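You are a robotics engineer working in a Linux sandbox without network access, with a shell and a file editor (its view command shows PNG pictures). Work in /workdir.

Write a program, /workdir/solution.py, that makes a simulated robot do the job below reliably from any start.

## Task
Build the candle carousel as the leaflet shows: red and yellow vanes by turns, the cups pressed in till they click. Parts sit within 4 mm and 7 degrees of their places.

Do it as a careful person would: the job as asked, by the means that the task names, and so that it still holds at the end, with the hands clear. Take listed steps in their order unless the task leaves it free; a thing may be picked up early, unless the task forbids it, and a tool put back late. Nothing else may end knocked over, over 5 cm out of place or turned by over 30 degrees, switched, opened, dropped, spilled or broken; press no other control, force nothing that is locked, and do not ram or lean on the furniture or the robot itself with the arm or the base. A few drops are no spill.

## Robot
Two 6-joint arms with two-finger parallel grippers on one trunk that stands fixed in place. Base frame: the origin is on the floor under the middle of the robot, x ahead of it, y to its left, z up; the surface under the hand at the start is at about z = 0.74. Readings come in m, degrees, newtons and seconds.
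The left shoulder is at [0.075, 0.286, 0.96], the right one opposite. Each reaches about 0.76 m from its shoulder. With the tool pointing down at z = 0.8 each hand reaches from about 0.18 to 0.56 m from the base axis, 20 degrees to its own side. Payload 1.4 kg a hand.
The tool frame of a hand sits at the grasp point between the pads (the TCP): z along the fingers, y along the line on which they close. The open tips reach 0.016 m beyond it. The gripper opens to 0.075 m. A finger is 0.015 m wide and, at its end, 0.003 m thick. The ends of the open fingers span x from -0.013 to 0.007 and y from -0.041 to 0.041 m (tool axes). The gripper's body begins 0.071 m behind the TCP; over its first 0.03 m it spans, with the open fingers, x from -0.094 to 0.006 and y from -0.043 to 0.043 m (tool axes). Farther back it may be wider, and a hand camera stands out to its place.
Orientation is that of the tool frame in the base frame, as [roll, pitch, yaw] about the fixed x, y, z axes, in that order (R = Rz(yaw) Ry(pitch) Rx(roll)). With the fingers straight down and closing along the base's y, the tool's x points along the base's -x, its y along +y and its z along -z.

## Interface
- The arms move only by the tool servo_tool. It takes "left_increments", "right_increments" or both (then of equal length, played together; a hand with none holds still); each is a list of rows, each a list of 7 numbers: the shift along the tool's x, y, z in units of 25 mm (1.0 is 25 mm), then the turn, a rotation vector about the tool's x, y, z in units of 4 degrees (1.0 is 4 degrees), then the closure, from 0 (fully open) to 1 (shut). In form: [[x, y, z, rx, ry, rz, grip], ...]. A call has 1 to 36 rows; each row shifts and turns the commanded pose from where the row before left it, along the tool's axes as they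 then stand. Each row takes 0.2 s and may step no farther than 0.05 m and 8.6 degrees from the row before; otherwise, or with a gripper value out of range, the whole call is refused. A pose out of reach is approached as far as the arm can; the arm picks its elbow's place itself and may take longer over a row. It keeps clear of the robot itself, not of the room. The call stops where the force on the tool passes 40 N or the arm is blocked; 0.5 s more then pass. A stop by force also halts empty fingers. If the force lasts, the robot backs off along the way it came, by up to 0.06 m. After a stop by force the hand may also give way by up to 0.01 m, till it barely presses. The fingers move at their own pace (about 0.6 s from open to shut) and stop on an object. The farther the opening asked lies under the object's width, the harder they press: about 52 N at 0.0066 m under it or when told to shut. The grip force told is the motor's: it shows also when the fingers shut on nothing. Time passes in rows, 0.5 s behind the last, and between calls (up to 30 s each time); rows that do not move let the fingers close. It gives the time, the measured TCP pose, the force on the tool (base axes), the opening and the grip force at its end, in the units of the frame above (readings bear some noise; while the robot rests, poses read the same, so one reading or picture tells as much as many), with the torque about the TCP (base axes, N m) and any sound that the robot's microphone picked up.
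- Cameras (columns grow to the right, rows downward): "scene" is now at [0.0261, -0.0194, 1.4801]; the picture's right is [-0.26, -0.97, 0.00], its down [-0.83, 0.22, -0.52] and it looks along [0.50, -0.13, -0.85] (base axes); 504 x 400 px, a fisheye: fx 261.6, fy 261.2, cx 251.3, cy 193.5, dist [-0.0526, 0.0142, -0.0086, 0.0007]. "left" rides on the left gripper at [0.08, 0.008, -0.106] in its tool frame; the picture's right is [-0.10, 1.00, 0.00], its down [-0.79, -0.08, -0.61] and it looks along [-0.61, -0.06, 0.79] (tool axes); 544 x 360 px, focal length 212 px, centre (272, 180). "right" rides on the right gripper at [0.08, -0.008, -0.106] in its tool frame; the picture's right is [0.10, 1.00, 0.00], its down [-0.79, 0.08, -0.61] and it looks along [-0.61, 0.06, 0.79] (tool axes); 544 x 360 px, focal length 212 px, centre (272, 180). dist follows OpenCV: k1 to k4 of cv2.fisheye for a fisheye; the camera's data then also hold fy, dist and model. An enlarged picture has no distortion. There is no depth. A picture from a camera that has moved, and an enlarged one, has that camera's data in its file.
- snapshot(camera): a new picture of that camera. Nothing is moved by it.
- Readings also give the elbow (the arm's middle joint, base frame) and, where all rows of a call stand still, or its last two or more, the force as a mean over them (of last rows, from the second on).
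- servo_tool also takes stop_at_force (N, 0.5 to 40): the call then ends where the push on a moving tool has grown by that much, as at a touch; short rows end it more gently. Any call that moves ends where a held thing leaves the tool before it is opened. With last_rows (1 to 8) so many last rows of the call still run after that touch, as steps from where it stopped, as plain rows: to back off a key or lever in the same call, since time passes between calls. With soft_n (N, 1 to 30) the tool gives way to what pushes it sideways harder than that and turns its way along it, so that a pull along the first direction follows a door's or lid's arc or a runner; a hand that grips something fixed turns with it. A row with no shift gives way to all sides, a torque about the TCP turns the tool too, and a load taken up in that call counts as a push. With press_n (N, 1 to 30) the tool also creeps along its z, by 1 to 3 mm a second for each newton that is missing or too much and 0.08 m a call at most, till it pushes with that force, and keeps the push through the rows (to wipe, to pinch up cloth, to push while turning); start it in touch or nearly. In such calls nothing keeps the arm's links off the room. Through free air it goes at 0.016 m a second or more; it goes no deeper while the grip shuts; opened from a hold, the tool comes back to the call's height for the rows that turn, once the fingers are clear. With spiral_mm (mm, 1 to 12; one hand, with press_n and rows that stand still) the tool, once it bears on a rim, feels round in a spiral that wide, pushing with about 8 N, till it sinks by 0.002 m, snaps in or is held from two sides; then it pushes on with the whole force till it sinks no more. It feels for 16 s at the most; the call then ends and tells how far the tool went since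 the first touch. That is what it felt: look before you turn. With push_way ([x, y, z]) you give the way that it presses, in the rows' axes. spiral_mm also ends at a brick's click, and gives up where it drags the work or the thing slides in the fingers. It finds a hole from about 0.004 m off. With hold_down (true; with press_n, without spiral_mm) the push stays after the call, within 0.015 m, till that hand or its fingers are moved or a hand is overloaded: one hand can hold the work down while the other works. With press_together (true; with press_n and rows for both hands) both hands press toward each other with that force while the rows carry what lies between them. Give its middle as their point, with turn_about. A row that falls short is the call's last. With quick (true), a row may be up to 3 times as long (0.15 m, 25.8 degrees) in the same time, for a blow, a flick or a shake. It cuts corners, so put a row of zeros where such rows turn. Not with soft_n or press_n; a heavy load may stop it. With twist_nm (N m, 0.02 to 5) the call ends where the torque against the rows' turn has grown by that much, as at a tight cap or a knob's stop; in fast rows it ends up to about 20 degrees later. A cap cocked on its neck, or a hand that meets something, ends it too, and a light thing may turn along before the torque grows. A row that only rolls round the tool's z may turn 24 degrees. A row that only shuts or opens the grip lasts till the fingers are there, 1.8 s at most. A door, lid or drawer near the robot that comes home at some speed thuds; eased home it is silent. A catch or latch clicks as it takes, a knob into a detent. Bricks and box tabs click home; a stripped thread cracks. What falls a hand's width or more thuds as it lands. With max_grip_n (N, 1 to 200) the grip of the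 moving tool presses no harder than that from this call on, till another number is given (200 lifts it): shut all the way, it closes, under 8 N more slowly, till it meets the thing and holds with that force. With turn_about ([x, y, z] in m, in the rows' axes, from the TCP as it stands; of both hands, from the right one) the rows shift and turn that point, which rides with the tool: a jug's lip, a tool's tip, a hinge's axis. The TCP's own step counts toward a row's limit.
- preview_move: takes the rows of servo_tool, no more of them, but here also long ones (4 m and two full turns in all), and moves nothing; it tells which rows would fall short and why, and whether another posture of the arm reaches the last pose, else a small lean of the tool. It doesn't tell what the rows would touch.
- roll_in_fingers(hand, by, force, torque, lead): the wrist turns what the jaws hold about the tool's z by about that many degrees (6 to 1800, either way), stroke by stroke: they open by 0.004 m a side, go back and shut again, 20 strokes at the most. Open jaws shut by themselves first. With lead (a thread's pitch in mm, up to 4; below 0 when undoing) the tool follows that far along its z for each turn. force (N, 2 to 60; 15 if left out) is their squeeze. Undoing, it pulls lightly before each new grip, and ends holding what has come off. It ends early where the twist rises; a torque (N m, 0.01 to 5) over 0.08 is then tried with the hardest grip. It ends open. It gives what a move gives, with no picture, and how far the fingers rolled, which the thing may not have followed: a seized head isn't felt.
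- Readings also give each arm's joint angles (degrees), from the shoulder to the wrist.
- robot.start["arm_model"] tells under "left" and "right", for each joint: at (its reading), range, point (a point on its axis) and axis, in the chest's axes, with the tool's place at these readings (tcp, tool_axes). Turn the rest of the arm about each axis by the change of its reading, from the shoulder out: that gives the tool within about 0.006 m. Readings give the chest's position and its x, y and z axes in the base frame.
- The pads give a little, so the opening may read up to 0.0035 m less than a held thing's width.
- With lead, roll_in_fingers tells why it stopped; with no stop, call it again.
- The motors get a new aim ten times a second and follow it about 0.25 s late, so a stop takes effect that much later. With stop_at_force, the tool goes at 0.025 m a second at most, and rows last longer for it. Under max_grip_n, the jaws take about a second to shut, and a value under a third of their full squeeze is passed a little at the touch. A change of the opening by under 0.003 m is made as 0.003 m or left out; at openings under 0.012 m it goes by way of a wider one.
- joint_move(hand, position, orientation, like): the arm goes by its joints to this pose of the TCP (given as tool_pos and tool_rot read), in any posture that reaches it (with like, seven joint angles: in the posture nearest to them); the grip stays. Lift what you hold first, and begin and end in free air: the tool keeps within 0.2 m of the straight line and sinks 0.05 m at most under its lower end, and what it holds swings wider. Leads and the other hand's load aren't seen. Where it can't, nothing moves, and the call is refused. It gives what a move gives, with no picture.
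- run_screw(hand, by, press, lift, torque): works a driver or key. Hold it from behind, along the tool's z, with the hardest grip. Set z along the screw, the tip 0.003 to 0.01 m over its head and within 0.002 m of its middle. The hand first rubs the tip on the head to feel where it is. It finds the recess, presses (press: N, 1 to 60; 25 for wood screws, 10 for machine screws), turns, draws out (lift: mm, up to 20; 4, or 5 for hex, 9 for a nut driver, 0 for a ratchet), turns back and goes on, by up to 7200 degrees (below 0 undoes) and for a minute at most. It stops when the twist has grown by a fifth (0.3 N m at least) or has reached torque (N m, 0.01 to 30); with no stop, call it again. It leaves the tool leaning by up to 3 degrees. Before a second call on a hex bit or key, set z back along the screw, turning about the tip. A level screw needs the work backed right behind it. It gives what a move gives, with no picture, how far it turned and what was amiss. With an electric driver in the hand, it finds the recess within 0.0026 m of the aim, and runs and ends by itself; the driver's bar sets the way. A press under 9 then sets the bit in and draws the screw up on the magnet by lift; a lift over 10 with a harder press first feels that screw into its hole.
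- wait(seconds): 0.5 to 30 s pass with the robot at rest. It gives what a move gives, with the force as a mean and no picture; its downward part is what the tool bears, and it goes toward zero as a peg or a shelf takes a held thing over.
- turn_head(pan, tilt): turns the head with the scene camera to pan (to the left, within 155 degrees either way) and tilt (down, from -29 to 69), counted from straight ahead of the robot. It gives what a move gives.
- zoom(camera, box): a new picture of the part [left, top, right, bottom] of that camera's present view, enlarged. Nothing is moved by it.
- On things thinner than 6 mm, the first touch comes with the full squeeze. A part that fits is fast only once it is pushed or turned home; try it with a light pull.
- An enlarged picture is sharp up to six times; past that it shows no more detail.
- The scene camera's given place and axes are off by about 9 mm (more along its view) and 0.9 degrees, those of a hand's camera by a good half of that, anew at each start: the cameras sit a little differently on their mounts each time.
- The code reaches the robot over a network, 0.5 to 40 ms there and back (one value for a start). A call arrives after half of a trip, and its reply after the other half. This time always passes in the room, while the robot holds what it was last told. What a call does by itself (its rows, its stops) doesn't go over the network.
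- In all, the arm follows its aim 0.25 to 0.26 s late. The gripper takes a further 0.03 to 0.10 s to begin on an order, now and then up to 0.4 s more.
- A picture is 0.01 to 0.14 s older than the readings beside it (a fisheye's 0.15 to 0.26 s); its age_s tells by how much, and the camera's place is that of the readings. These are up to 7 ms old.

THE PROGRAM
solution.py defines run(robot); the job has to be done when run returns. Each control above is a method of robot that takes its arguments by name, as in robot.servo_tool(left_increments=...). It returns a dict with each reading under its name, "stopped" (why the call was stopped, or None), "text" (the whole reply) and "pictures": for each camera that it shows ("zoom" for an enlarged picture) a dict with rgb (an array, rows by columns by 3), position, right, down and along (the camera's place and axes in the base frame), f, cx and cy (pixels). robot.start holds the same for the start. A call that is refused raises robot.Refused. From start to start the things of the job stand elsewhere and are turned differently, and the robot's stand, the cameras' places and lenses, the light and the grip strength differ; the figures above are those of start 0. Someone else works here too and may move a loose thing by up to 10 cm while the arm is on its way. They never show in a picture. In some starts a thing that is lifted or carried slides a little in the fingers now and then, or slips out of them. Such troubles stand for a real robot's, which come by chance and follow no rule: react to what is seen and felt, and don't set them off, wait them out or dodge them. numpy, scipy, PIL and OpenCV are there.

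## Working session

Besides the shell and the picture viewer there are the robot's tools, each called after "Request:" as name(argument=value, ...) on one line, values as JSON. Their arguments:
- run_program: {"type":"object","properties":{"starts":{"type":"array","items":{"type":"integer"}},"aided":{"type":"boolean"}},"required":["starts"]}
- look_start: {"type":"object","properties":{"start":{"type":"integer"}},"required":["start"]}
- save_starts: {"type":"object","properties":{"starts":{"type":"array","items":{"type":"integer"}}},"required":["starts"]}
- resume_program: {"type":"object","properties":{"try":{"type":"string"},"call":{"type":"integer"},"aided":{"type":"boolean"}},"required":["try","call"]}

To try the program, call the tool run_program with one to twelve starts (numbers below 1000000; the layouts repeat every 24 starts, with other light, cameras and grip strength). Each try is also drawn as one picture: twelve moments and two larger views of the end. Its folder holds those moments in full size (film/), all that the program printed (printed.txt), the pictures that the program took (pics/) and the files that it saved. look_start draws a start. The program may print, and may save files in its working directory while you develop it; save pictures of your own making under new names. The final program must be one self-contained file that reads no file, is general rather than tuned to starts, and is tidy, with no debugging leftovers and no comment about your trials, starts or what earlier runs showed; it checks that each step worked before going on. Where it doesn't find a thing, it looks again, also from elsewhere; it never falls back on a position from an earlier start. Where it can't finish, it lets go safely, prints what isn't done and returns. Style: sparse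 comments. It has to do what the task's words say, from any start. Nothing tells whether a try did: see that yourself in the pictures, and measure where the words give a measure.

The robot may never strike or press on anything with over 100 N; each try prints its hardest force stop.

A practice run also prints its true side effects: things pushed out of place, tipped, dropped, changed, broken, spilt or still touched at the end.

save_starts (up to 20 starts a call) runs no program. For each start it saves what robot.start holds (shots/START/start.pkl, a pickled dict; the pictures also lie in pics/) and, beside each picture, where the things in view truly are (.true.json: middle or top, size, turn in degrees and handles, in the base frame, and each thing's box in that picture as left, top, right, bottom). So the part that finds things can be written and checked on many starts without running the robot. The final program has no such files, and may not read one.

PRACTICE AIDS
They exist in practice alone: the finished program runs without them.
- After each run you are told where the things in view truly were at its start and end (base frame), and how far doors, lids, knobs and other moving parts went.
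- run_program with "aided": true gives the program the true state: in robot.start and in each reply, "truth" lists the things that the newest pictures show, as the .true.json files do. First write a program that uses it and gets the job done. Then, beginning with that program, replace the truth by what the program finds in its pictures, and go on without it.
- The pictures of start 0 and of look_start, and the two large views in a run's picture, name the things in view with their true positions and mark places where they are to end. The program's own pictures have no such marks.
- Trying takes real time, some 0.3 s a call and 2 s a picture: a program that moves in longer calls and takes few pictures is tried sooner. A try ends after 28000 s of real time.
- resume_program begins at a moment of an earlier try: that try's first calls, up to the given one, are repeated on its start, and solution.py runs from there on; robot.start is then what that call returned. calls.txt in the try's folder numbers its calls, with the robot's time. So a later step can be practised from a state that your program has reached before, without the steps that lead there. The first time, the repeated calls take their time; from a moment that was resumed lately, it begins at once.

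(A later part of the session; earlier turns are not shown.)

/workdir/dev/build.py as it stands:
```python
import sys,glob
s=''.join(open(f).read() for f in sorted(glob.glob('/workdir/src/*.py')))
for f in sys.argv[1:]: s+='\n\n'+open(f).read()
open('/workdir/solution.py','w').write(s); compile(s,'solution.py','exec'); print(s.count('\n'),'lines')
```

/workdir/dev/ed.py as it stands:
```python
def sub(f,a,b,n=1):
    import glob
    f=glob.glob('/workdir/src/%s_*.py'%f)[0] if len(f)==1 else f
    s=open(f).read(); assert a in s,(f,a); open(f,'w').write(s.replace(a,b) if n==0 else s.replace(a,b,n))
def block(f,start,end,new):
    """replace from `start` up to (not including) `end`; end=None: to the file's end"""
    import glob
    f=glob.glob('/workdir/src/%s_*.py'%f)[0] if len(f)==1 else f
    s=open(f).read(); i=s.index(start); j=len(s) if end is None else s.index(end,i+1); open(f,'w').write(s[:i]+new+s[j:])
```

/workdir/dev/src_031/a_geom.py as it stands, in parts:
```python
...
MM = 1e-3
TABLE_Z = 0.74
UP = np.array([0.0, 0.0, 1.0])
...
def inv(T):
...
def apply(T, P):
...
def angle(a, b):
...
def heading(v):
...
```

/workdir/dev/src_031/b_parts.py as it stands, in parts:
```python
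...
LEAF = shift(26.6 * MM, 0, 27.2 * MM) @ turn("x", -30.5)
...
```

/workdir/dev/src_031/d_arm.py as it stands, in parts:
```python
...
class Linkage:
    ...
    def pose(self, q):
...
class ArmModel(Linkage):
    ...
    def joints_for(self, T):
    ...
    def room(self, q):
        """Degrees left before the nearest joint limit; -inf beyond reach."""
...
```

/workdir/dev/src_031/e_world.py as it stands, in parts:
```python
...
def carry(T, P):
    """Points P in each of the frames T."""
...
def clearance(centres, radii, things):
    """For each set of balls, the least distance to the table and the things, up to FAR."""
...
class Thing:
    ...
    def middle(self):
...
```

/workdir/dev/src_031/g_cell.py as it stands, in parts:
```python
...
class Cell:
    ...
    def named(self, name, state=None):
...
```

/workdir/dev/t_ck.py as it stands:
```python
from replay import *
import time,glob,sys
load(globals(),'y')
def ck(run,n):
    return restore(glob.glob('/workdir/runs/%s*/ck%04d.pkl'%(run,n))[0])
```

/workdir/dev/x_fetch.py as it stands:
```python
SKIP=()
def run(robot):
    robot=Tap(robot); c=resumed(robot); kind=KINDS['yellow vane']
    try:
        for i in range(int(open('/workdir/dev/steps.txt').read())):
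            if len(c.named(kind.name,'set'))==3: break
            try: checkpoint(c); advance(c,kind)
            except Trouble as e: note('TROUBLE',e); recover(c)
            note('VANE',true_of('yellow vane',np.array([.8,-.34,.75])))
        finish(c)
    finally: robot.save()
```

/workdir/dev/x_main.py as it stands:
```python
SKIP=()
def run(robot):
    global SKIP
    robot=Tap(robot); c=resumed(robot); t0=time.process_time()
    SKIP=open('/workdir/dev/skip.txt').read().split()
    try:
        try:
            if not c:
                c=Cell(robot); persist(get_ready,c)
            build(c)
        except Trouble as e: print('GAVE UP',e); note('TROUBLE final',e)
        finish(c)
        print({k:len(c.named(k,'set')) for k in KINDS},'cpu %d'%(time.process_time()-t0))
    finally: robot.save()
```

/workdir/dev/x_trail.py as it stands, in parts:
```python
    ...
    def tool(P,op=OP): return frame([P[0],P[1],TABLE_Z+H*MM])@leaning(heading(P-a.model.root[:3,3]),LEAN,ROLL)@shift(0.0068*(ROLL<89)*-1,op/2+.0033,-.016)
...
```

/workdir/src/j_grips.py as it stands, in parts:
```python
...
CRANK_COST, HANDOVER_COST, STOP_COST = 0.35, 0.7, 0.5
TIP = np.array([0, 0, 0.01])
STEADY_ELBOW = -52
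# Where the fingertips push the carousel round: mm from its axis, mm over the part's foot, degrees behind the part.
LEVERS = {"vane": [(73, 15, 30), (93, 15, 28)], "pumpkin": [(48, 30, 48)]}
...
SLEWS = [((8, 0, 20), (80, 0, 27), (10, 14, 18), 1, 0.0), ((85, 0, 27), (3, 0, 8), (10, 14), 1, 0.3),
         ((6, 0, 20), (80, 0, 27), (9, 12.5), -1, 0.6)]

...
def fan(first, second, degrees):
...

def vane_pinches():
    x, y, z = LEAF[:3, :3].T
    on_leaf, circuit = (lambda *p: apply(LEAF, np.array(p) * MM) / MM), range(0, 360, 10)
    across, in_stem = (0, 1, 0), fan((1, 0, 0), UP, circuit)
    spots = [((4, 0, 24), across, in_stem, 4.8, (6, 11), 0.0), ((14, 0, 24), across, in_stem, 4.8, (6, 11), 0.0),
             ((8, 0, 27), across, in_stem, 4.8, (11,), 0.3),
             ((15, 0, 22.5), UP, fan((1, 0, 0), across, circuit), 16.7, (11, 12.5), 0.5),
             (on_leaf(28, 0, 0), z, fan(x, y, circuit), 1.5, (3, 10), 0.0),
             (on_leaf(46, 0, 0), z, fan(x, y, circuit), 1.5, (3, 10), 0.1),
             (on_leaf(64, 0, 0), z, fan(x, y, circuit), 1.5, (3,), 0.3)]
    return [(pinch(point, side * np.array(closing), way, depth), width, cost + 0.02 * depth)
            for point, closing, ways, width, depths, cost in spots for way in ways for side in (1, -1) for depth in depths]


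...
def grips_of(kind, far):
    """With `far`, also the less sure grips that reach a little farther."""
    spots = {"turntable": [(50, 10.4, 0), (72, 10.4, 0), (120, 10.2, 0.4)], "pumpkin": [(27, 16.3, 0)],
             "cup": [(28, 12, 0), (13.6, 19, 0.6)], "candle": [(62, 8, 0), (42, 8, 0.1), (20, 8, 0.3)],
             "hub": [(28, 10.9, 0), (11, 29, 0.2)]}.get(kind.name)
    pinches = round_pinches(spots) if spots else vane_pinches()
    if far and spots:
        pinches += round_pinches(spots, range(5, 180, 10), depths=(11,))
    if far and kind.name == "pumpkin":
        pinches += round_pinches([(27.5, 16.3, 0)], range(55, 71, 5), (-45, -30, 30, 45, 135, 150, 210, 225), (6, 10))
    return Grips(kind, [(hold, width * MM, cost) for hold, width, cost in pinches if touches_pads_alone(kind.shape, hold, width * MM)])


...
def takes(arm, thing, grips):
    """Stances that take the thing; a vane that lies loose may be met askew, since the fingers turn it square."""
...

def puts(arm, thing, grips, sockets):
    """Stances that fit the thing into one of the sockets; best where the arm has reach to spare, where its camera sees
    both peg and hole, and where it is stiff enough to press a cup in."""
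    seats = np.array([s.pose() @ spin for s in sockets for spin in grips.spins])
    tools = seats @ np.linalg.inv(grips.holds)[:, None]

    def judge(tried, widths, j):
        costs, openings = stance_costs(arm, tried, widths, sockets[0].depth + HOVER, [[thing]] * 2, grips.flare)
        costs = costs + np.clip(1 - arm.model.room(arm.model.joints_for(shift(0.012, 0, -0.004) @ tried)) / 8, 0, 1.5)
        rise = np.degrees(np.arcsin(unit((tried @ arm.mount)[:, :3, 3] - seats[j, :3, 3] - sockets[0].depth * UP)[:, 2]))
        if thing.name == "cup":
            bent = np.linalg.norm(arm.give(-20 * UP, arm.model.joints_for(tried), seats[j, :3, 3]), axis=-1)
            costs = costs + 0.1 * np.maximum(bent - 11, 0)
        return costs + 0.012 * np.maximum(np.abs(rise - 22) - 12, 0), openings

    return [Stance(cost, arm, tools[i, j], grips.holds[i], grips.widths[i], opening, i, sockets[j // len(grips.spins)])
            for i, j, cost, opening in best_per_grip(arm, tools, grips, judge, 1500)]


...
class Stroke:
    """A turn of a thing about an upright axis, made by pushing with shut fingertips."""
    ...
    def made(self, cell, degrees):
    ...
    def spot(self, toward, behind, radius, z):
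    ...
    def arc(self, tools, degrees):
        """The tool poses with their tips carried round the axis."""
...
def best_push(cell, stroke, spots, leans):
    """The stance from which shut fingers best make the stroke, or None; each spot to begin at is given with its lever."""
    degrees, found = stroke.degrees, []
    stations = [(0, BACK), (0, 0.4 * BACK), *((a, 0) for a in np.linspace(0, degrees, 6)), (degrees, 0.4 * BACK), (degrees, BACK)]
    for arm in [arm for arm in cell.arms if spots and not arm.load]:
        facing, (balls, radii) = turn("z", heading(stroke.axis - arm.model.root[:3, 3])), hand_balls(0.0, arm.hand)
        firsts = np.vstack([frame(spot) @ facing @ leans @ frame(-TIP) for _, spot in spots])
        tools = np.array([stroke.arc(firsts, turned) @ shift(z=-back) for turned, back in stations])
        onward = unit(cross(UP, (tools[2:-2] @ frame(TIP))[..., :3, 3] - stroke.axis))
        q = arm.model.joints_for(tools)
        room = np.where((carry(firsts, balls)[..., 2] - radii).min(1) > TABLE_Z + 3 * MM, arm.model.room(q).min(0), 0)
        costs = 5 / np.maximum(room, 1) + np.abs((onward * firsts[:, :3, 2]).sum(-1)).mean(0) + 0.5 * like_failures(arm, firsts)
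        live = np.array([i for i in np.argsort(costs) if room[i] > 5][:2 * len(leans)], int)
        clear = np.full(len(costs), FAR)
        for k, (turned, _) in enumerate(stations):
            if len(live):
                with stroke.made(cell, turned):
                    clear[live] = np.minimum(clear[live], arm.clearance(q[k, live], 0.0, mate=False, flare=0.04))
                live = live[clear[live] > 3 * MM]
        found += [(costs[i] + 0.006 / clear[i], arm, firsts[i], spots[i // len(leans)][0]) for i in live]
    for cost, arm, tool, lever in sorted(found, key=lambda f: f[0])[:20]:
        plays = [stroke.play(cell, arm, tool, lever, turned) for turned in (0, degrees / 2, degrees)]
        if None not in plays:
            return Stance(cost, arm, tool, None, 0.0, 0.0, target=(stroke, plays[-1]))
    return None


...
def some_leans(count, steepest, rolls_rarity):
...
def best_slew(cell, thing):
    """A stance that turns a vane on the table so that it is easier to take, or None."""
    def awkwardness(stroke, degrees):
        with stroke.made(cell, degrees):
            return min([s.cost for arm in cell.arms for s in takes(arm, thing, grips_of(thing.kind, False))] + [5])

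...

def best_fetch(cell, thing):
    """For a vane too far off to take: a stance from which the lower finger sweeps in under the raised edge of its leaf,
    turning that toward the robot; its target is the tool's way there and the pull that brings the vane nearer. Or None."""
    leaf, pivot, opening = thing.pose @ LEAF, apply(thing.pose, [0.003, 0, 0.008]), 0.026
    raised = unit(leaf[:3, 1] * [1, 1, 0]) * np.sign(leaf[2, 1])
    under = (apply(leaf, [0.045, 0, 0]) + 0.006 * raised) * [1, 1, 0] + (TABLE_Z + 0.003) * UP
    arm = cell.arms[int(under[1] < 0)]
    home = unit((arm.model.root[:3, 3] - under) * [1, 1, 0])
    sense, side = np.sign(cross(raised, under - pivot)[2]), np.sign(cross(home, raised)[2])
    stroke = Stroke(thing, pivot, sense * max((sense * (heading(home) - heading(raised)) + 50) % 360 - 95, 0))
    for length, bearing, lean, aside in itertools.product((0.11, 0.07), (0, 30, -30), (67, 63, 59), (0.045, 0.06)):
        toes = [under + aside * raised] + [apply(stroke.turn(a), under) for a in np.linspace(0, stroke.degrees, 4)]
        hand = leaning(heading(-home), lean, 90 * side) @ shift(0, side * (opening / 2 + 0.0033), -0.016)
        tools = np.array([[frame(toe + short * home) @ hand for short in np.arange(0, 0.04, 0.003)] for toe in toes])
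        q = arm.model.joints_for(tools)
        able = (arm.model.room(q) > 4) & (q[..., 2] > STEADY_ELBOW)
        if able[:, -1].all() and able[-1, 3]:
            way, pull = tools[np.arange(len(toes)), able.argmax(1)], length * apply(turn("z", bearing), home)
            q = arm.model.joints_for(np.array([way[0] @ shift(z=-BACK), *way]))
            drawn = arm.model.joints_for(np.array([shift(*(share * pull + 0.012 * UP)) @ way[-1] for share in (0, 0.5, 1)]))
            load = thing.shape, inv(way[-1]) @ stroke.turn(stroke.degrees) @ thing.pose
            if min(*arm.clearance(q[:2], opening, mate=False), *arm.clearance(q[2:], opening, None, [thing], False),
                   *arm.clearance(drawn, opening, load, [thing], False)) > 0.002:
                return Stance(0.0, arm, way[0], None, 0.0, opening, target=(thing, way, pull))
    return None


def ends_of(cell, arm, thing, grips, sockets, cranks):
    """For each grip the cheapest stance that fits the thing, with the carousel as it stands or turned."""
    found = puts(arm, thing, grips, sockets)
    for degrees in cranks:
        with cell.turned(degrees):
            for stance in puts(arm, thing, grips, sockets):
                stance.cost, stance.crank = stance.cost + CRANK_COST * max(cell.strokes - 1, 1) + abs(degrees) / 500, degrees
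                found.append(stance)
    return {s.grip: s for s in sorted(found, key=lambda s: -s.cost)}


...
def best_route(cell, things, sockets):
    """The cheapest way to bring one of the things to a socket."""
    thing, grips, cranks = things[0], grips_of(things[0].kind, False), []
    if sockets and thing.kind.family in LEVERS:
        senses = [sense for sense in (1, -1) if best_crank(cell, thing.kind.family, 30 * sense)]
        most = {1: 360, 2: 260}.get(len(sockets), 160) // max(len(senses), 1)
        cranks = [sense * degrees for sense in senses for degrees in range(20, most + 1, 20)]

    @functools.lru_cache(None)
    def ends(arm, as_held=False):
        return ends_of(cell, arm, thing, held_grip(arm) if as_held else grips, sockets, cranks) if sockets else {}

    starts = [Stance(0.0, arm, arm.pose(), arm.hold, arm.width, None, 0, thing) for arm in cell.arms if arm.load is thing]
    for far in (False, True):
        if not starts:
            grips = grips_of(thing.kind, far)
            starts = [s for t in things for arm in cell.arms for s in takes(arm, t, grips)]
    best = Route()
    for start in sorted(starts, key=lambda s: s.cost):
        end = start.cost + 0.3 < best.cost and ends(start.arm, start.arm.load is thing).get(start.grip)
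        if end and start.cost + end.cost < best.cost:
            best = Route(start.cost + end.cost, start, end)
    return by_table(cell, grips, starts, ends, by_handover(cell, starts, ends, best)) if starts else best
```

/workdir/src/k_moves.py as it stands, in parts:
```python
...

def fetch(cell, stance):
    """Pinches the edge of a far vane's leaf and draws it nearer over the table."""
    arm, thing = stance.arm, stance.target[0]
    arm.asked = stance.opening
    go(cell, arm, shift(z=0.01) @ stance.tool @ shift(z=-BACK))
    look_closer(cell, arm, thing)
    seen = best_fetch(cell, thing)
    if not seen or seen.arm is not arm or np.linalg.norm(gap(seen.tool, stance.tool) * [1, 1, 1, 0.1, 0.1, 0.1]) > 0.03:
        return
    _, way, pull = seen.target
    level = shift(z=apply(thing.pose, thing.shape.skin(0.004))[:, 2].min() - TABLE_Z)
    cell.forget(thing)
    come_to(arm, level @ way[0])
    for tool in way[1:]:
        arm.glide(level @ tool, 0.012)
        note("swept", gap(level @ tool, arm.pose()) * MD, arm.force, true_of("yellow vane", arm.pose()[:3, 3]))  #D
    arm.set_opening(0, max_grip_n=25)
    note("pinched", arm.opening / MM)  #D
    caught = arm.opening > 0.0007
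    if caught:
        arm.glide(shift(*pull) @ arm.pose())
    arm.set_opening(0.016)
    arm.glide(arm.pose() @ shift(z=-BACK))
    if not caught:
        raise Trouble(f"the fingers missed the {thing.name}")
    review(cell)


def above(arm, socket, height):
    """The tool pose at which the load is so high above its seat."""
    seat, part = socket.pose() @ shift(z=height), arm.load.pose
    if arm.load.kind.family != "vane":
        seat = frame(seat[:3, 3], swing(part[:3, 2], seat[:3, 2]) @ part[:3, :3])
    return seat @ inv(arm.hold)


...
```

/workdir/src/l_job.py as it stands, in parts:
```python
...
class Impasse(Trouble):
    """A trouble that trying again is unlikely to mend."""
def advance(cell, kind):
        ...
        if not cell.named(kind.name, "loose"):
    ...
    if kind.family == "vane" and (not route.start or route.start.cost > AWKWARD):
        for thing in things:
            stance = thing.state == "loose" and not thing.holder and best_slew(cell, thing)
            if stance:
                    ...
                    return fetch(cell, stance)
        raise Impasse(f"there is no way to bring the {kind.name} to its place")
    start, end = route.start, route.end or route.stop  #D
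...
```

```bash
cd /workdir && rm -rf dev/src_038 && cp -r src dev/src_038 && cat > dev/e_tmp.py <<'EOF'
from ed import *
sub('j','def vane_pinches():','def vane_pinches(far):')
sub('j','''             (on_leaf(64, 0, 0), z, fan(x, y, circuit), 1.5, (3,), 0.3)]
''','''             (on_leaf(64, 0, 0), z, fan(x, y, circuit), 1.5, (3,), 0.3)]
    if far:
        spots += [(on_leaf(45, 17 * side, 0), z, fan(-side * y, x, range(-60, 61, 5)), 1.5, (10, 12), 0.3) for side in (1, -1)]
''')
sub('j','if spots else vane_pinches()','if spots else vane_pinches(far)')
sub('j','''def puts(arm''','''def starts_for(cell, things):
    """The grips that are called for, and the stances that take one of the things."""
    for far in (False, True):
        grips = grips_of(things[0].kind, far)
        starts = [s for thing in things for arm in cell.arms for s in takes(arm, thing, grips)]
        if starts:
            break
    return grips, starts


def puts(arm''')
sub('j','''            return min([s.cost for arm in cell.arms for s in takes(arm, thing, grips_of(thing.kind, False))] + [5])''',
'''            return min([s.cost for s in starts_for(cell, [thing])[1]] + [8])''')
sub('j','''    for far in (False, True):
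        if not starts:
            grips = grips_of(thing.kind, far)
            starts = [s for t in things for arm in cell.arms for s in takes(arm, t, grips)]
''','''    if not starts:
        grips, starts = starts_for(cell, things)
''')
block('j','def best_fetch','def ends_of','')
sub('j','STEADY_ELBOW = -52\n','')
block('k','def fetch','def above','')
block('l','''        for thing in things:
            stance = kind.family == "vane" and thing.state == "loose" and thing.middle()''','''        raise Impasse(f"there is no way''','')
EOF
cd dev && python3 e_tmp.py && cd .. && python3 dev/build.py dev/rec.py dev/x_main.py && cat > dev/t_edge.py <<'EOF'
from t_ck import *
import replay
c=ck('031_start67',1069)
th=c.named('yellow vane','loose')[0]; a=c.arms[1]
pivot=apply(th.pose,np.array([3,0,8])*MM)
print(len(grips_of(th.kind,False).holds),len(grips_of(th.kind,True).holds))
for deg in (0,-30,-40,-50,-60,-70,-80,-90,-100,-110):
    st=Stroke(th,pivot,deg)
    with st.made(c,deg):
        t0=time.time(); g,S=starts_for(c,[th]); S.sort(key=lambda s:s.cost)
        print(deg,round(heading(th.pose[:,0])),len(S),'%.1fs'%(time.time()-t0))
        for s in S[:3]:
            q=a.model.joints_for(s.tool); print('   ',round(s.cost,2),s.opening,np.round(q),'clear %.1f'%(a.clearance(q,s.opening,mate=False)[0]*1000), 'mis',round(angle(s.tool[:3,1],(th.pose@LEAF)[:3,2])),np.round(apply(inv(th.pose@LEAF)@s.tool,[0,0,.016])*1000))
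t0=time.time(); s=best_slew(c,th); print(time.time()-t0, s and (s.cost,s.target[0].degrees,s.target[0].way,s.target[1],np.round(a.model.joints_for(np.array([s.target[0].arc(s.tool,d) for d in np.linspace(0,s.target[0].degrees+s.target[1],5)])))))
EOF
cd dev && OMP_NUM_THREADS=1 python3 t_edge.py
```

```text
2981 lines
464 652
0 -142 0 0.2s
-30 -172 0 0.2s
-40 178 0 0.2s
-50 168 0 0.3s
-60 158 2 0.3s
    4.46 0.0155 [ -8.0  91.0 -58.0 -93.0  47.0 109.0] clear 0.9 mis 158 [44.0 13.0 -2.0]
    4.52 0.0155 [ -7.0  92.0 -60.0 -92.0  47.0 109.0] clear 0.6 mis 158 [43.0 12.0 -2.0]
-70 148 4 0.3s
    3.8 0.0155 [  -4.0   85.0  -42.0 -109.0   36.0   99.0] clear 0.9 mis 158 [44.0 13.0 -2.0]
    3.89 0.0155 [  -4.0   85.0  -43.0 -109.0   36.0   99.0] clear 0.7 mis 158 [43.0 12.0 -2.0]
    3.95 0.0155 [  -5.0   88.0  -51.0 -100.0   41.0  103.0] clear 0.9 mis 158 [44.0 13.0 -2.0]
-80 138 6 0.2s
    3.7 0.0155 [   0.0   84.0  -39.0 -115.0   23.0   92.0] clear 1.0 mis 158 [44.0 13.0 -2.0]
    3.75 0.0155 [  -1.0   85.0  -43.0 -109.0   29.0   95.0] clear 0.9 mis 158 [44.0 13.0 -2.0]
    3.79 0.0155 [   0.0   84.0  -40.0 -114.0   23.0   92.0] clear 0.7 mis 158 [43.0 12.0 -2.0]
-90 128 7 0.2s
    3.71 0.0155 [   4.0   86.0  -44.0 -114.0   11.0   86.0] clear 0.9 mis 158 [44.0 13.0 -2.0]
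    3.74 0.0155 [   2.0   86.0  -45.0 -111.0   17.0   88.0] clear 0.9 mis 158 [44.0 13.0 -2.0]
    3.8 0.0155 [   1.0   87.0  -48.0 -107.0   22.0   91.0] clear 0.9 mis 158 [45.0 13.0 -2.0]
-100 118 4 0.1s
    4.1 0.0155 [   5.0   91.0  -57.0 -103.0   10.0   85.0] clear 0.8 mis 158 [45.0 13.0 -2.0]
    4.13 0.0155 [   6.0   92.0  -58.0 -105.0    4.0   82.0] clear 0.9 mis 158 [44.0 13.0 -2.0]
    4.36 0.0155 [   3.0   92.0  -60.0 -100.0   16.0   87.0] clear 0.8 mis 158 [45.0 13.0 -2.0]
-110 108 0 0.1s
  slew? [0.85 -0.32 0.76] -50.00 None 8 8
  slew? [0.85 -0.32 0.76] -80.00 None 8 8
  slew? [0.85 -0.32 0.76] -110.00 None 8 8
  slew? [0.85 -0.32 0.76] -140.00 None 8 8
  slew? [0.79 -0.37 0.75] -50.00 2.91 8 8.00
  slew? [0.79 -0.37 0.75] -80.00 2.77 8 3.84
  slew? [0.79 -0.37 0.75] -110.00 3.06 8 5.85
  slew? [0.79 -0.37 0.75] -140.00 None 8 8
  slew? [0.85 -0.32 0.76] 50.00 None 8 8
  slew? [0.85 -0.32 0.76] 80.00 None 8 8
  slew? [0.85 -0.32 0.76] 110.00 None 8 8
  slew? [0.85 -0.32 0.76] 140.00 None 8 8
3.9491958618164062 (np.float64(2.7728554318226575), np.float64(-80.0), ((85, 0, 27), (3, 0, 8), (10, 14), 1, 0.3), np.float64(-6.0), array([[  -8.0,   88.0,  -57.0,  -99.0,   -5.0,  -75.0],
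       [  -5.0,   78.0,  -35.0, -111.0,   -7.0,  -76.0],
       [  -3.0,   75.0,  -27.0, -115.0,   -9.0,  -78.0],
       [   1.0,   75.0,  -28.0, -114.0,  -12.0,  -79.0],
       [   4.0,   78.0,  -36.0, -109.0,  -15.0,  -81.0]]))
```

```bash
cd /workdir && cat > dev/e_tmp.py <<'EOF'
from ed import *
sub('j','''TIP = np.array([0, 0, 0.01])
''','''TIP = np.array([0, 0, 0.01])
STEADY_ELBOW = -59
''')
sub('j','''        room = np.where((carry(firsts, balls)[..., 2] - radii).min(1) > TABLE_Z + 3 * MM, arm.model.room(q).min(0), 0)
''','''        room = np.fmin(arm.model.room(q), q[..., 2] - STEADY_ELBOW).min(0)
        room[(carry(firsts, balls)[..., 2] - radii).min(1) < TABLE_Z + 3 * MM] = 0
''')
EOF
cd dev && python3 e_tmp.py && cd .. && python3 dev/build.py dev/rec.py dev/x_main.py && cd dev && OMP_NUM_THREADS=1 python3 t_edge.py | tail -20; cat rec.py
```

```text
2983 lines
    3.74 0.0155 [   2.0   86.0  -45.0 -111.0   17.0   88.0] clear 0.9 mis 158 [44.0 13.0 -2.0]
    3.8 0.0155 [   1.0   87.0  -48.0 -107.0   22.0   91.0] clear 0.9 mis 158 [45.0 13.0 -2.0]
-100 118 4 0.1s
    4.1 0.0155 [   5.0   91.0  -57.0 -103.0   10.0   85.0] clear 0.8 mis 158 [45.0 13.0 -2.0]
    4.13 0.0155 [   6.0   92.0  -58.0 -105.0    4.0   82.0] clear 0.9 mis 158 [44.0 13.0 -2.0]
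    4.36 0.0155 [   3.0   92.0  -60.0 -100.0   16.0   87.0] clear 0.8 mis 158 [45.0 13.0 -2.0]
-110 108 0 0.0s
  slew? [0.85 -0.32 0.76] -50.00 None 8 8
  slew? [0.85 -0.32 0.76] -80.00 None 8 8
  slew? [0.85 -0.32 0.76] -110.00 None 8 8
  slew? [0.85 -0.32 0.76] -140.00 None 8 8
  slew? [0.79 -0.37 0.75] -50.00 None 8 8
  slew? [0.79 -0.37 0.75] -80.00 None 8 8
  slew? [0.79 -0.37 0.75] -110.00 None 8 8
  slew? [0.79 -0.37 0.75] -140.00 None 8 8
  slew? [0.85 -0.32 0.76] 50.00 None 8 8
  slew? [0.85 -0.32 0.76] 80.00 None 8 8
  slew? [0.85 -0.32 0.76] 110.00 None 8 8
  slew? [0.85 -0.32 0.76] 140.00 None 8 8
2.9661662578582764 None
import pickle, time, os, copy
np.set_printoptions(precision=1,suppress=True,linewidth=190,floatmode='fixed')
MD=np.array([1000]*3+[57.3]*3)
T0=time.time(); LOG=[]; SHOTS=[]; TAP=[]
def fmt(x):
    if isinstance(x,(float,np.floating)): return '%.2f'%x
    if isinstance(x,np.ndarray): return '['+' '.join(('%.2f' if np.abs(x).max()<1.001 else '%.1f')%v for v in x.ravel())+']'
    return str(x)
def note(*a,shot=None):
    t=TAP[0] if TAP else None
    s='%s %s '%(t.n if t else '', '%.0f/%.0f'%(t.last['time_s'],time.time()-T0) if t else '')+' '.join(fmt(x) for x in a)
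    if shot and t:
        for k,p in enumerate({id(x.picture):x.picture for x in shot}.values()):
            im=np.clip(p.rgb,0,255).astype(np.uint8)
            for x in shot:
                if x.picture is p and len(x.points):
                    x.pull(1.0); u=x.picture.project(apply(x.relative(),x.points))
                    for v,q in zip(u,x.support): cv2.circle(im,tuple(np.round(v*16).astype(int).tolist()),10,(0,255,0) if q>0.3 else (0,80,255),-1,cv2.LINE_AA,4)
            if p.size[0]>p.size[1]*1.4: im=im[::-1,::-1]
            cv2.imwrite('o%04d_%d.jpg'%(t.n,k),im[...,::-1])
    if t: open('log.txt','a').write(s+'\n')
    else: print(s)
class Tap:
    """records replies"""
    def __init__(s,robot,keep=False): s.r=robot; s.start=robot.start; s.Refused=robot.Refused; s.P=[]; s.L=[]; s.truth=robot.start.get('truth'); s.last=robot.start; s.n=0; s.keep=keep; TAP[:]=[s]
    def __getattr__(s,name):
        def f(**kw):
            r=getattr(s.r,name)(**kw); s.n+=1
            if r.get('truth'): s.truth=r['truth']
            if 'left_tool_pos' in r: s.last=r
            st={k:v for k,v in s.last.items() if k not in('pictures','arm_model','truth')}
            if s.keep:
                for c,p in (r.get('pictures') or {}).items(): s.P.append((kw.get('camera',c),p,st,r.get('truth')))
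            s.L.append((name,kw,st,r.get('text'),s.n,r.get('truth')))
            odd=[l for l in (r.get('text') or '').split('\n') if l and not l.startswith(('time_s','left_','right_','chest','head pan','left joints allow','right joints allow','stops so far'))]
            if odd and name not in('zoom','snapshot'): note('TEXT',name,' | '.join(odd))
            return r
        return f
    def save(s,**more): pickle.dump(dict(P=s.P,L=s.L,start=s.start,**more),open('data.pkl','wb'))
def shapes(): return [BASE,LEAFLET]+list(BOARDS)+[k.shape for k in KINDS.values()]
class _P(pickle.Pickler):
    def persistent_id(s,o):
        if isinstance(o,Tap): return ('tap',)
        if isinstance(o,Kind): return ('kind',o.name)
        if isinstance(o,Shape):
            k=[i for i,x in enumerate(shapes()) if x is o]
            return ('shape',k[0]) if k else ('none',)
        if isinstance(o,Sight): return ('none',)
        if isinstance(o,type) and globals().get(o.__name__) is o and o.__name__!='Rotation': return ('class',o.__name__)
class _U(pickle.Unpickler):
    def persistent_load(s,p): return {'tap':lambda:TAP[0] if TAP else None,'kind':lambda:KINDS[p[1]],'shape':lambda:shapes()[p[1]],'none':lambda:None,'class':lambda:globals()[p[1]]}[p[0]]()
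def checkpoint(cell,label=""):
    if not TAP: return
    cell.call("wait",seconds=.5); cell.reply={k:v for k,v in cell.reply.items() if k!="pictures"}
    n=TAP[0].n; _P(open('ck%04d.pkl'%n,'wb')).dump((n,cell)); note('CHECKPOINT',n,label)
def restore(path):
    n,cell=_U(open(path,'rb')).load()
    if TAP: TAP[0].n=n
    return cell
def resumed(robot):
    """the checkpoint whose time and readings match robot.start"""
    import glob,json
    if robot.start.get('time_s',0)<1: return None
    for f in open('/workdir/dev/resume.txt').read().split():
        f=glob.glob('/workdir/runs/%s*/ck%04d.pkl'%(f.split(':')[0],int(f.split(':')[1])))[0]; c=restore(f)
        if all(np.abs(np.array(c.reply[h+'_tool_pos'])-robot.start[h+'_tool_pos']).max()<.001 for h in HANDS) and abs(c.reply['time_s']-robot.start['time_s'])<35: return c
    raise Exception('no checkpoint')
def true_of(name,near):
    t=min([x for x in TAP[0].truth or [] if name.split()[-1] in x['name']],key=lambda x:np.linalg.norm(np.array(x['centre'])-near),default=None)
    return t and (t['centre'],t['tilt'],t['yaw'],t['foot_top_z'])
def keep(what,*things):
    if not TAP: return
    saved=[(p,p.rgb) for t in things for p in (t if isinstance(t,list) else [t]) if isinstance(p,Picture)]; c=things[0]; rep=c.reply; c.reply={k:v for k,v in rep.items() if k!='pictures'}
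    for p,rgb in saved: p.rgb=rgb.astype(np.float16)
    _P(open('k%04d_%s.pkl'%(TAP[0].n,what),'wb')).dump(things); c.reply=rep
    for p,rgb in saved: p.rgb=rgb
def kept(path):
    things=_U(open(path,'rb')).load()
    for t in things:
        for p in (t if isinstance(t,list) else [t]):
            if isinstance(p,Picture): p.rgb=p.rgb.astype(np.float32)
    return things
```

```bash
cd /workdir/dev && cat > t_edge2.py <<'EOF'
from t_ck import *
import replay
c=ck('031_start67',1069)
th=c.named('yellow vane','loose')[0]; a=c.arms[1]
pivot=apply(th.pose,np.array([3,0,8])*MM)
for X in (85,92,98):
  for h in (9,10,12):
    for behind in (14,18,22):
        end=apply(th.pose,np.array([X,0,27])*MM); st=Stroke(th,pivot,-80)
        s=best_push(c,st,[(th,st.spot(end,behind,np.hypot(*(end-pivot)[:2]),TABLE_Z+h*MM))],some_leans(700,68,1))
        print(X,h,behind,s and (round(s.cost,2),s.target[1],np.round(a.model.joints_for(s.tool)),round(angle(s.tool[:3,2],-UP))))
EOF
OMP_NUM_THREADS=1 python3 t_edge2.py
```

```text
85 9 14 None
85 9 18 None
85 9 22 None
85 10 14 None
85 10 18 None
85 10 22 None
85 12 14 None
85 12 18 None
85 12 22 None
92 9 14 None
92 9 18 None
92 9 22 None
92 10 14 None
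92 10 18 None
92 10 22 None
92 12 14 None
92 12 18 None
92 12 22 (np.float64(3.05), np.int64(-7), array([  -8.0,   87.0,  -54.0, -101.0,   -4.0,  -75.0]), 62)
98 9 14 None
98 9 18 None
98 9 22 None
98 10 14 None
98 10 18 (np.float64(2.66), np.int64(-5), array([  -8.0,   83.0,  -46.0, -106.0,   -4.0,  -75.0]), 62)
98 10 22 (np.float64(2.99), np.int64(-9), array([  -9.0,   86.0,  -52.0, -102.0,   -4.0,  -75.0]), 62)
98 12 14 None
98 12 18 (np.float64(2.23), np.int64(-5), array([  -8.0,   83.0,  -45.0, -106.0,   -4.0,  -75.0]), 62)
98 12 22 (np.float64(2.22), np.int64(-9), array([  -9.0,   86.0,  -51.0, -102.0,   -4.0,  -75.0]), 62)
```

```bash
cd /workdir && cat > dev/e_tmp.py <<'EOF'
from ed import *
sub('j','''         ((6, 0, 20), (80, 0, 27), (9, 12.5), -1, 0.6)]''','''         ((6, 0, 20), (80, 0, 27), (9, 12.5), -1, 0.6), ((98, 0, 27), (3, 0, 8), (10, 11), 1, 0.8)]''')
EOF
cd dev && python3 e_tmp.py && cd .. && python3 dev/build.py dev/rec.py dev/x_fetch.py && cd dev && OMP_NUM_THREADS=1 python3 t_edge.py | tail -10; echo 4 > steps.txt; cat resume.txt
```

```text
2980 lines
  slew? [0.85 -0.32 0.76] 140.00 None 8 8
  slew? [0.78 -0.37 0.74] -50.00 2.62 8 8.00
  slew? [0.78 -0.37 0.74] -80.00 2.52 8 3.84
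  slew? [0.78 -0.37 0.74] -110.00 None 8 8
  slew? [0.78 -0.37 0.74] -140.00 None 8 8
4.384441375732422 (np.float64(2.516887550564207), np.float64(-80.0), ((98, 0, 27), (3, 0, 8), (10, 11), 1, 0.8), np.float64(-9.0), array([[  -9.0,   86.0,  -51.0, -102.0,   -4.0,  -75.0],
       [  -6.0,   76.0,  -29.0, -114.0,   -6.0,  -76.0],
       [  -3.0,   72.0,  -21.0, -118.0,   -9.0,  -78.0],
       [   1.0,   72.0,  -22.0, -118.0,  -13.0,  -79.0],
       [   5.0,   76.0,  -31.0, -112.0,  -16.0,  -81.0]]))
031_start67:1069
```

Request:
resume_program(try="031_start67", call=1069, aided=true)

```text
start 67: the program ran to its end; ended at 1705 s after 19 calls; force stops 0; side effects: none; picture: runs/039_start67/film.png
truly, at the start (base frame, m): carousel base middle [0.541, -0.013, 0.789], turned -31.0 degrees; carousel turntable middle [0.372, -0.475, 0.836], turned 166.0 degrees; peg pumpkin middle [0.497, -0.528, 0.765], turned 36.0 degrees; slim candle middle [0.472, 0.371, 0.787], turned -89.0 degrees; peg pumpkin middle [0.325, -0.157, 0.765], turned 112.0 degrees; slim candle middle [0.474, 0.296, 0.787], turned -89.0 degrees; peg pumpkin middle [0.369, -0.363, 0.765], turned 66.0 degrees; slim candle middle [0.475, 0.221, 0.787], turned -89.0 degrees; fan hub middle [0.362, -0.233, 0.764], turned 8.0 degrees; red leaf vane middle [0.589, 0.452, 0.747], turned 3.0 degrees; yellow leaf vane middle [0.582, 0.223, 0.767], turned 2.0 degrees; red leaf vane middle [0.58, 0.298, 0.767], turned 2.0 degrees; yellow leaf vane middle [0.619, -0.225, 0.766], turned 0.0 degrees; red leaf vane middle [0.619, -0.3, 0.766], turned 0.0 degrees; yellow leaf vane middle [0.813, -0.343, 0.747], turned -141.0 degrees; candle cup middle [0.355, 0.396, 0.757], turned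 77.0 degrees
truly, at the end (base frame, m): carousel base middle [0.541, -0.013, 0.789], turned -31.0 degrees; carousel turntable middle [0.541, -0.013, 0.862], turned -144.0 degrees; peg pumpkin middle [0.5, -0.018, 0.793], turned 83.0 degrees; slim candle middle [0.492, -0.096, 0.808], turned -101.0 degrees; peg pumpkin middle [0.557, 0.025, 0.793], turned 144.0 degrees; peg pumpkin middle [0.565, -0.046, 0.793], turned 118.0 degrees; slim candle middle [0.493, 0.071, 0.808], turned -100.0 degrees; fan hub middle [0.541, -0.013, 0.965], turned 160.0 degrees; red leaf vane middle [0.598, 0.034, 0.963], turned 40.0 degrees; yellow leaf vane middle [0.484, -0.06, 0.963], turned -140.0 degrees; red leaf vane middle [0.553, -0.086, 0.963], turned -80.0 degrees; yellow leaf vane middle [0.61, -0.039, 0.963], turned -20.0 degrees; red leaf vane middle [0.472, 0.013, 0.963], turned 160.0 degrees; yellow leaf vane middle [0.813, -0.343, 0.747], turned -141.0 degrees; candle cup middle [0.492, -0.096, 0.766], turned 93.0 degrees; candle cup middle [0.493, 0.07, 0.766], turned -99.0 degrees
```

```bash
cd /workdir && cut -c1-220 runs/039_start67/log.txt; cat runs/039_start67/printed.txt; ls runs/039_start67
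```

```text
1070 1663/4 CHECKPOINT 1070 
1070 1663/7 slew? [0.85 -0.32 0.76] -50.00 None 8 8
1070 1663/7 slew? [0.85 -0.32 0.76] -80.00 None 8 8
1070 1663/8 slew? [0.85 -0.32 0.76] -110.00 None 8 8
1070 1663/8 slew? [0.85 -0.32 0.76] -140.00 None 8 8
1070 1663/8 slew? [0.79 -0.37 0.75] -50.00 None 8 8
1070 1663/8 slew? [0.79 -0.37 0.75] -80.00 None 8 8
1070 1663/8 slew? [0.79 -0.37 0.75] -110.00 None 8 8
1070 1663/9 slew? [0.79 -0.37 0.75] -140.00 None 8 8
1070 1663/9 slew? [0.85 -0.32 0.76] 50.00 None 8 8
1070 1663/9 slew? [0.85 -0.32 0.76] 80.00 None 8 8
1070 1663/9 slew? [0.85 -0.32 0.76] 110.00 None 8 8
1070 1663/9 slew? [0.85 -0.32 0.76] 140.00 None 8 8
1070 1663/10 slew? [0.78 -0.37 0.74] -50.00 2.62 8 8.00
1070 1663/10 slew? [0.78 -0.37 0.74] -80.00 2.52 8 3.84
1070 1663/10 slew? [0.78 -0.37 0.74] -110.00 None 8 8
1070 1663/10 slew? [0.78 -0.37 0.74] -140.00 None 8 8
1070 1663/10 SLEW [0.82 -0.35 0.75] -142.03 right 2.52 -80.00 -9.00 None
1072 1673/23 closer yellow vane 0.73 [-6.7 -16.8 -3.4 0.6 1.3 1.0]
1072 1673/23 VANE ([0.813, -0.343, 0.747], 42, -141.0, [0.706, 0.787])
1073 1674/25 CHECKPOINT 1073 
1073 1674/26 slew? [0.84 -0.34 0.75] -50.00 None 8 8
1073 1674/27 slew? [0.84 -0.34 0.75] -80.00 None 8 8
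1073 1674/27 slew? [0.84 -0.34 0.75] -110.00 None 8 8
1073 1674/27 slew? [0.84 -0.34 0.75] -140.00 None 8 8
1073 1674/28 slew? [0.78 -0.38 0.75] -50.00 2.76 8 8.00
1073 1674/28 slew? [0.78 -0.38 0.75] -80.00 2.58 8 8.00
1073 1674/29 slew? [0.78 -0.38 0.75] -110.00 2.55 8 8.00
1073 1674/29 slew? [0.78 -0.38 0.75] -140.00 None 8 8
1073 1674/29 slew? [0.85 -0.34 0.75] 50.00 None 8 8
1073 1674/29 slew? [0.85 -0.34 0.75] 80.00 None 8 8
1073 1674/29 slew? [0.85 -0.34 0.75] 110.00 None 8 8
1073 1674/29 slew? [0.85 -0.34 0.75] 140.00 None 8 8
1073 1674/30 slew? [0.77 -0.39 0.74] -50.00 1.94 8 8.00
1073 1674/30 slew? [0.77 -0.39 0.74] -80.00 1.94 8 8.00
1073 1674/31 slew? [0.77 -0.39 0.74] -110.00 2.08 8 8.00
1073 1674/31 slew? [0.77 -0.39 0.74] -140.00 None 8 8
1073 1674/31 TROUBLE there is no way to bring the yellow vane to its place
1078 1685/48 carousel [0.77 0.65 0.68 0.64 0.00 0.70 0.69 0.60 0.78 0.53 0.66 0.61 0.84 0.74 0.85 0.85 0.84] [0.54 -0.02] [-0.9, -174.2, 159.4]
1078 1685/48 VANE ([0.813, -0.343, 0.747], 42, -141.0, [0.706, 0.787])
1079 1688/51 CHECKPOINT 1079 
1079 1688/52 slew? [0.84 -0.34 0.75] -50.00 None 8 8
1079 1688/52 slew? [0.84 -0.34 0.75] -80.00 None 8 8
1079 1688/52 slew? [0.84 -0.34 0.75] -110.00 None 8 8
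1079 1688/53 slew? [0.84 -0.34 0.75] -140.00 None 8 8
1079 1688/53 slew? [0.78 -0.38 0.75] -50.00 2.76 8 8.00
1079 1688/54 slew? [0.78 -0.38 0.75] -80.00 2.58 8 8.00
1079 1688/54 slew? [0.78 -0.38 0.75] -110.00 2.55 8 8.00
1079 1688/54 slew? [0.78 -0.38 0.75] -140.00 None 8 8
1079 1688/55 slew? [0.85 -0.34 0.75] 50.00 None 8 8
1079 1688/55 slew? [0.85 -0.34 0.75] 80.00 None 8 8
1079 1688/55 slew? [0.85 -0.34 0.75] 110.00 None 8 8
1079 1688/55 slew? [0.85 -0.34 0.75] 140.00 None 8 8
1079 1688/56 slew? [0.77 -0.39 0.74] -50.00 1.94 8 8.00
1079 1688/56 slew? [0.77 -0.39 0.74] -80.00 1.94 8 8.00
1079 1688/57 slew? [0.77 -0.39 0.74] -110.00 2.08 8 8.00
1079 1688/57 slew? [0.77 -0.39 0.74] -140.00 None 8 8
1079 1688/57 TROUBLE there is no way to bring the yellow vane to its place
1083 1688/70 carousel [0.77 0.65 0.68 0.63 0.00 0.70 0.69 0.61 0.78 0.53 0.67 0.61 0.84 0.74 0.85 0.85 0.84] [0.54 -0.02] [-0.9, -174.2, 159.4]
1083 1688/70 VANE ([0.813, -0.343, 0.747], 42, -141.0, [0.706, 0.787])
1084 1697/72 CHECKPOINT 1084 
1084 1697/73 slew? [0.84 -0.34 0.75] -50.00 None 8 8
1084 1697/74 slew? [0.84 -0.34 0.75] -80.00 None 8 8
1084 1697/74 slew? [0.84 -0.34 0.75] -110.00 None 8 8
1084 1697/74 slew? [0.84 -0.34 0.75] -140.00 None 8 8
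1084 1697/75 slew? [0.78 -0.38 0.75] -50.00 2.76 8 8.00
1084 1697/76 slew? [0.78 -0.38 0.75] -80.00 2.58 8 8.00
1084 1697/76 slew? [0.78 -0.38 0.75] -110.00 2.55 8 8.00
1084 1697/77 slew? [0.78 -0.38 0.75] -140.00 None 8 8
1084 1697/77 slew? [0.85 -0.34 0.75] 50.00 None 8 8
1084 1697/77 slew? [0.85 -0.34 0.75] 80.00 None 8 8
1084 1697/77 slew? [0.85 -0.34 0.75] 110.00 None 8 8
1084 1697/77 slew? [0.85 -0.34 0.75] 140.00 None 8 8
1084 1697/78 slew? [0.77 -0.39 0.74] -50.00 1.94 8 8.00
1084 1697/79 slew? [0.77 -0.39 0.74] -80.00 1.94 8 8.00
1084 1697/79 slew? [0.77 -0.39 0.74] -110.00 2.08 8 8.00
1084 1697/80 slew? [0.77 -0.39 0.74] -140.00 None 8 8
1084 1697/80 TROUBLE there is no way to bring the yellow vane to its place
1088 1697/94 carousel [0.77 0.65 0.68 0.64 0.00 0.70 0.69 0.61 0.78 0.52 0.67 0.60 0.84 0.74 0.85 0.85 0.83] [0.54 -0.02] [-0.9, -174.2, 159.4]
1088 1697/94 VANE ([0.813, -0.343, 0.747], 42, -141.0, [0.706, 0.787])
calls.txt
ck1070.pkl
ck1073.pkl
ck1079.pkl
ck1084.pkl
data.pkl
film
film.png
k1072_closer.pkl
log.txt
o1072_0.jpg
o1078_0.jpg
o1083_0.jpg
o1088_0.jpg
pics
printed.txt
solution.py
```

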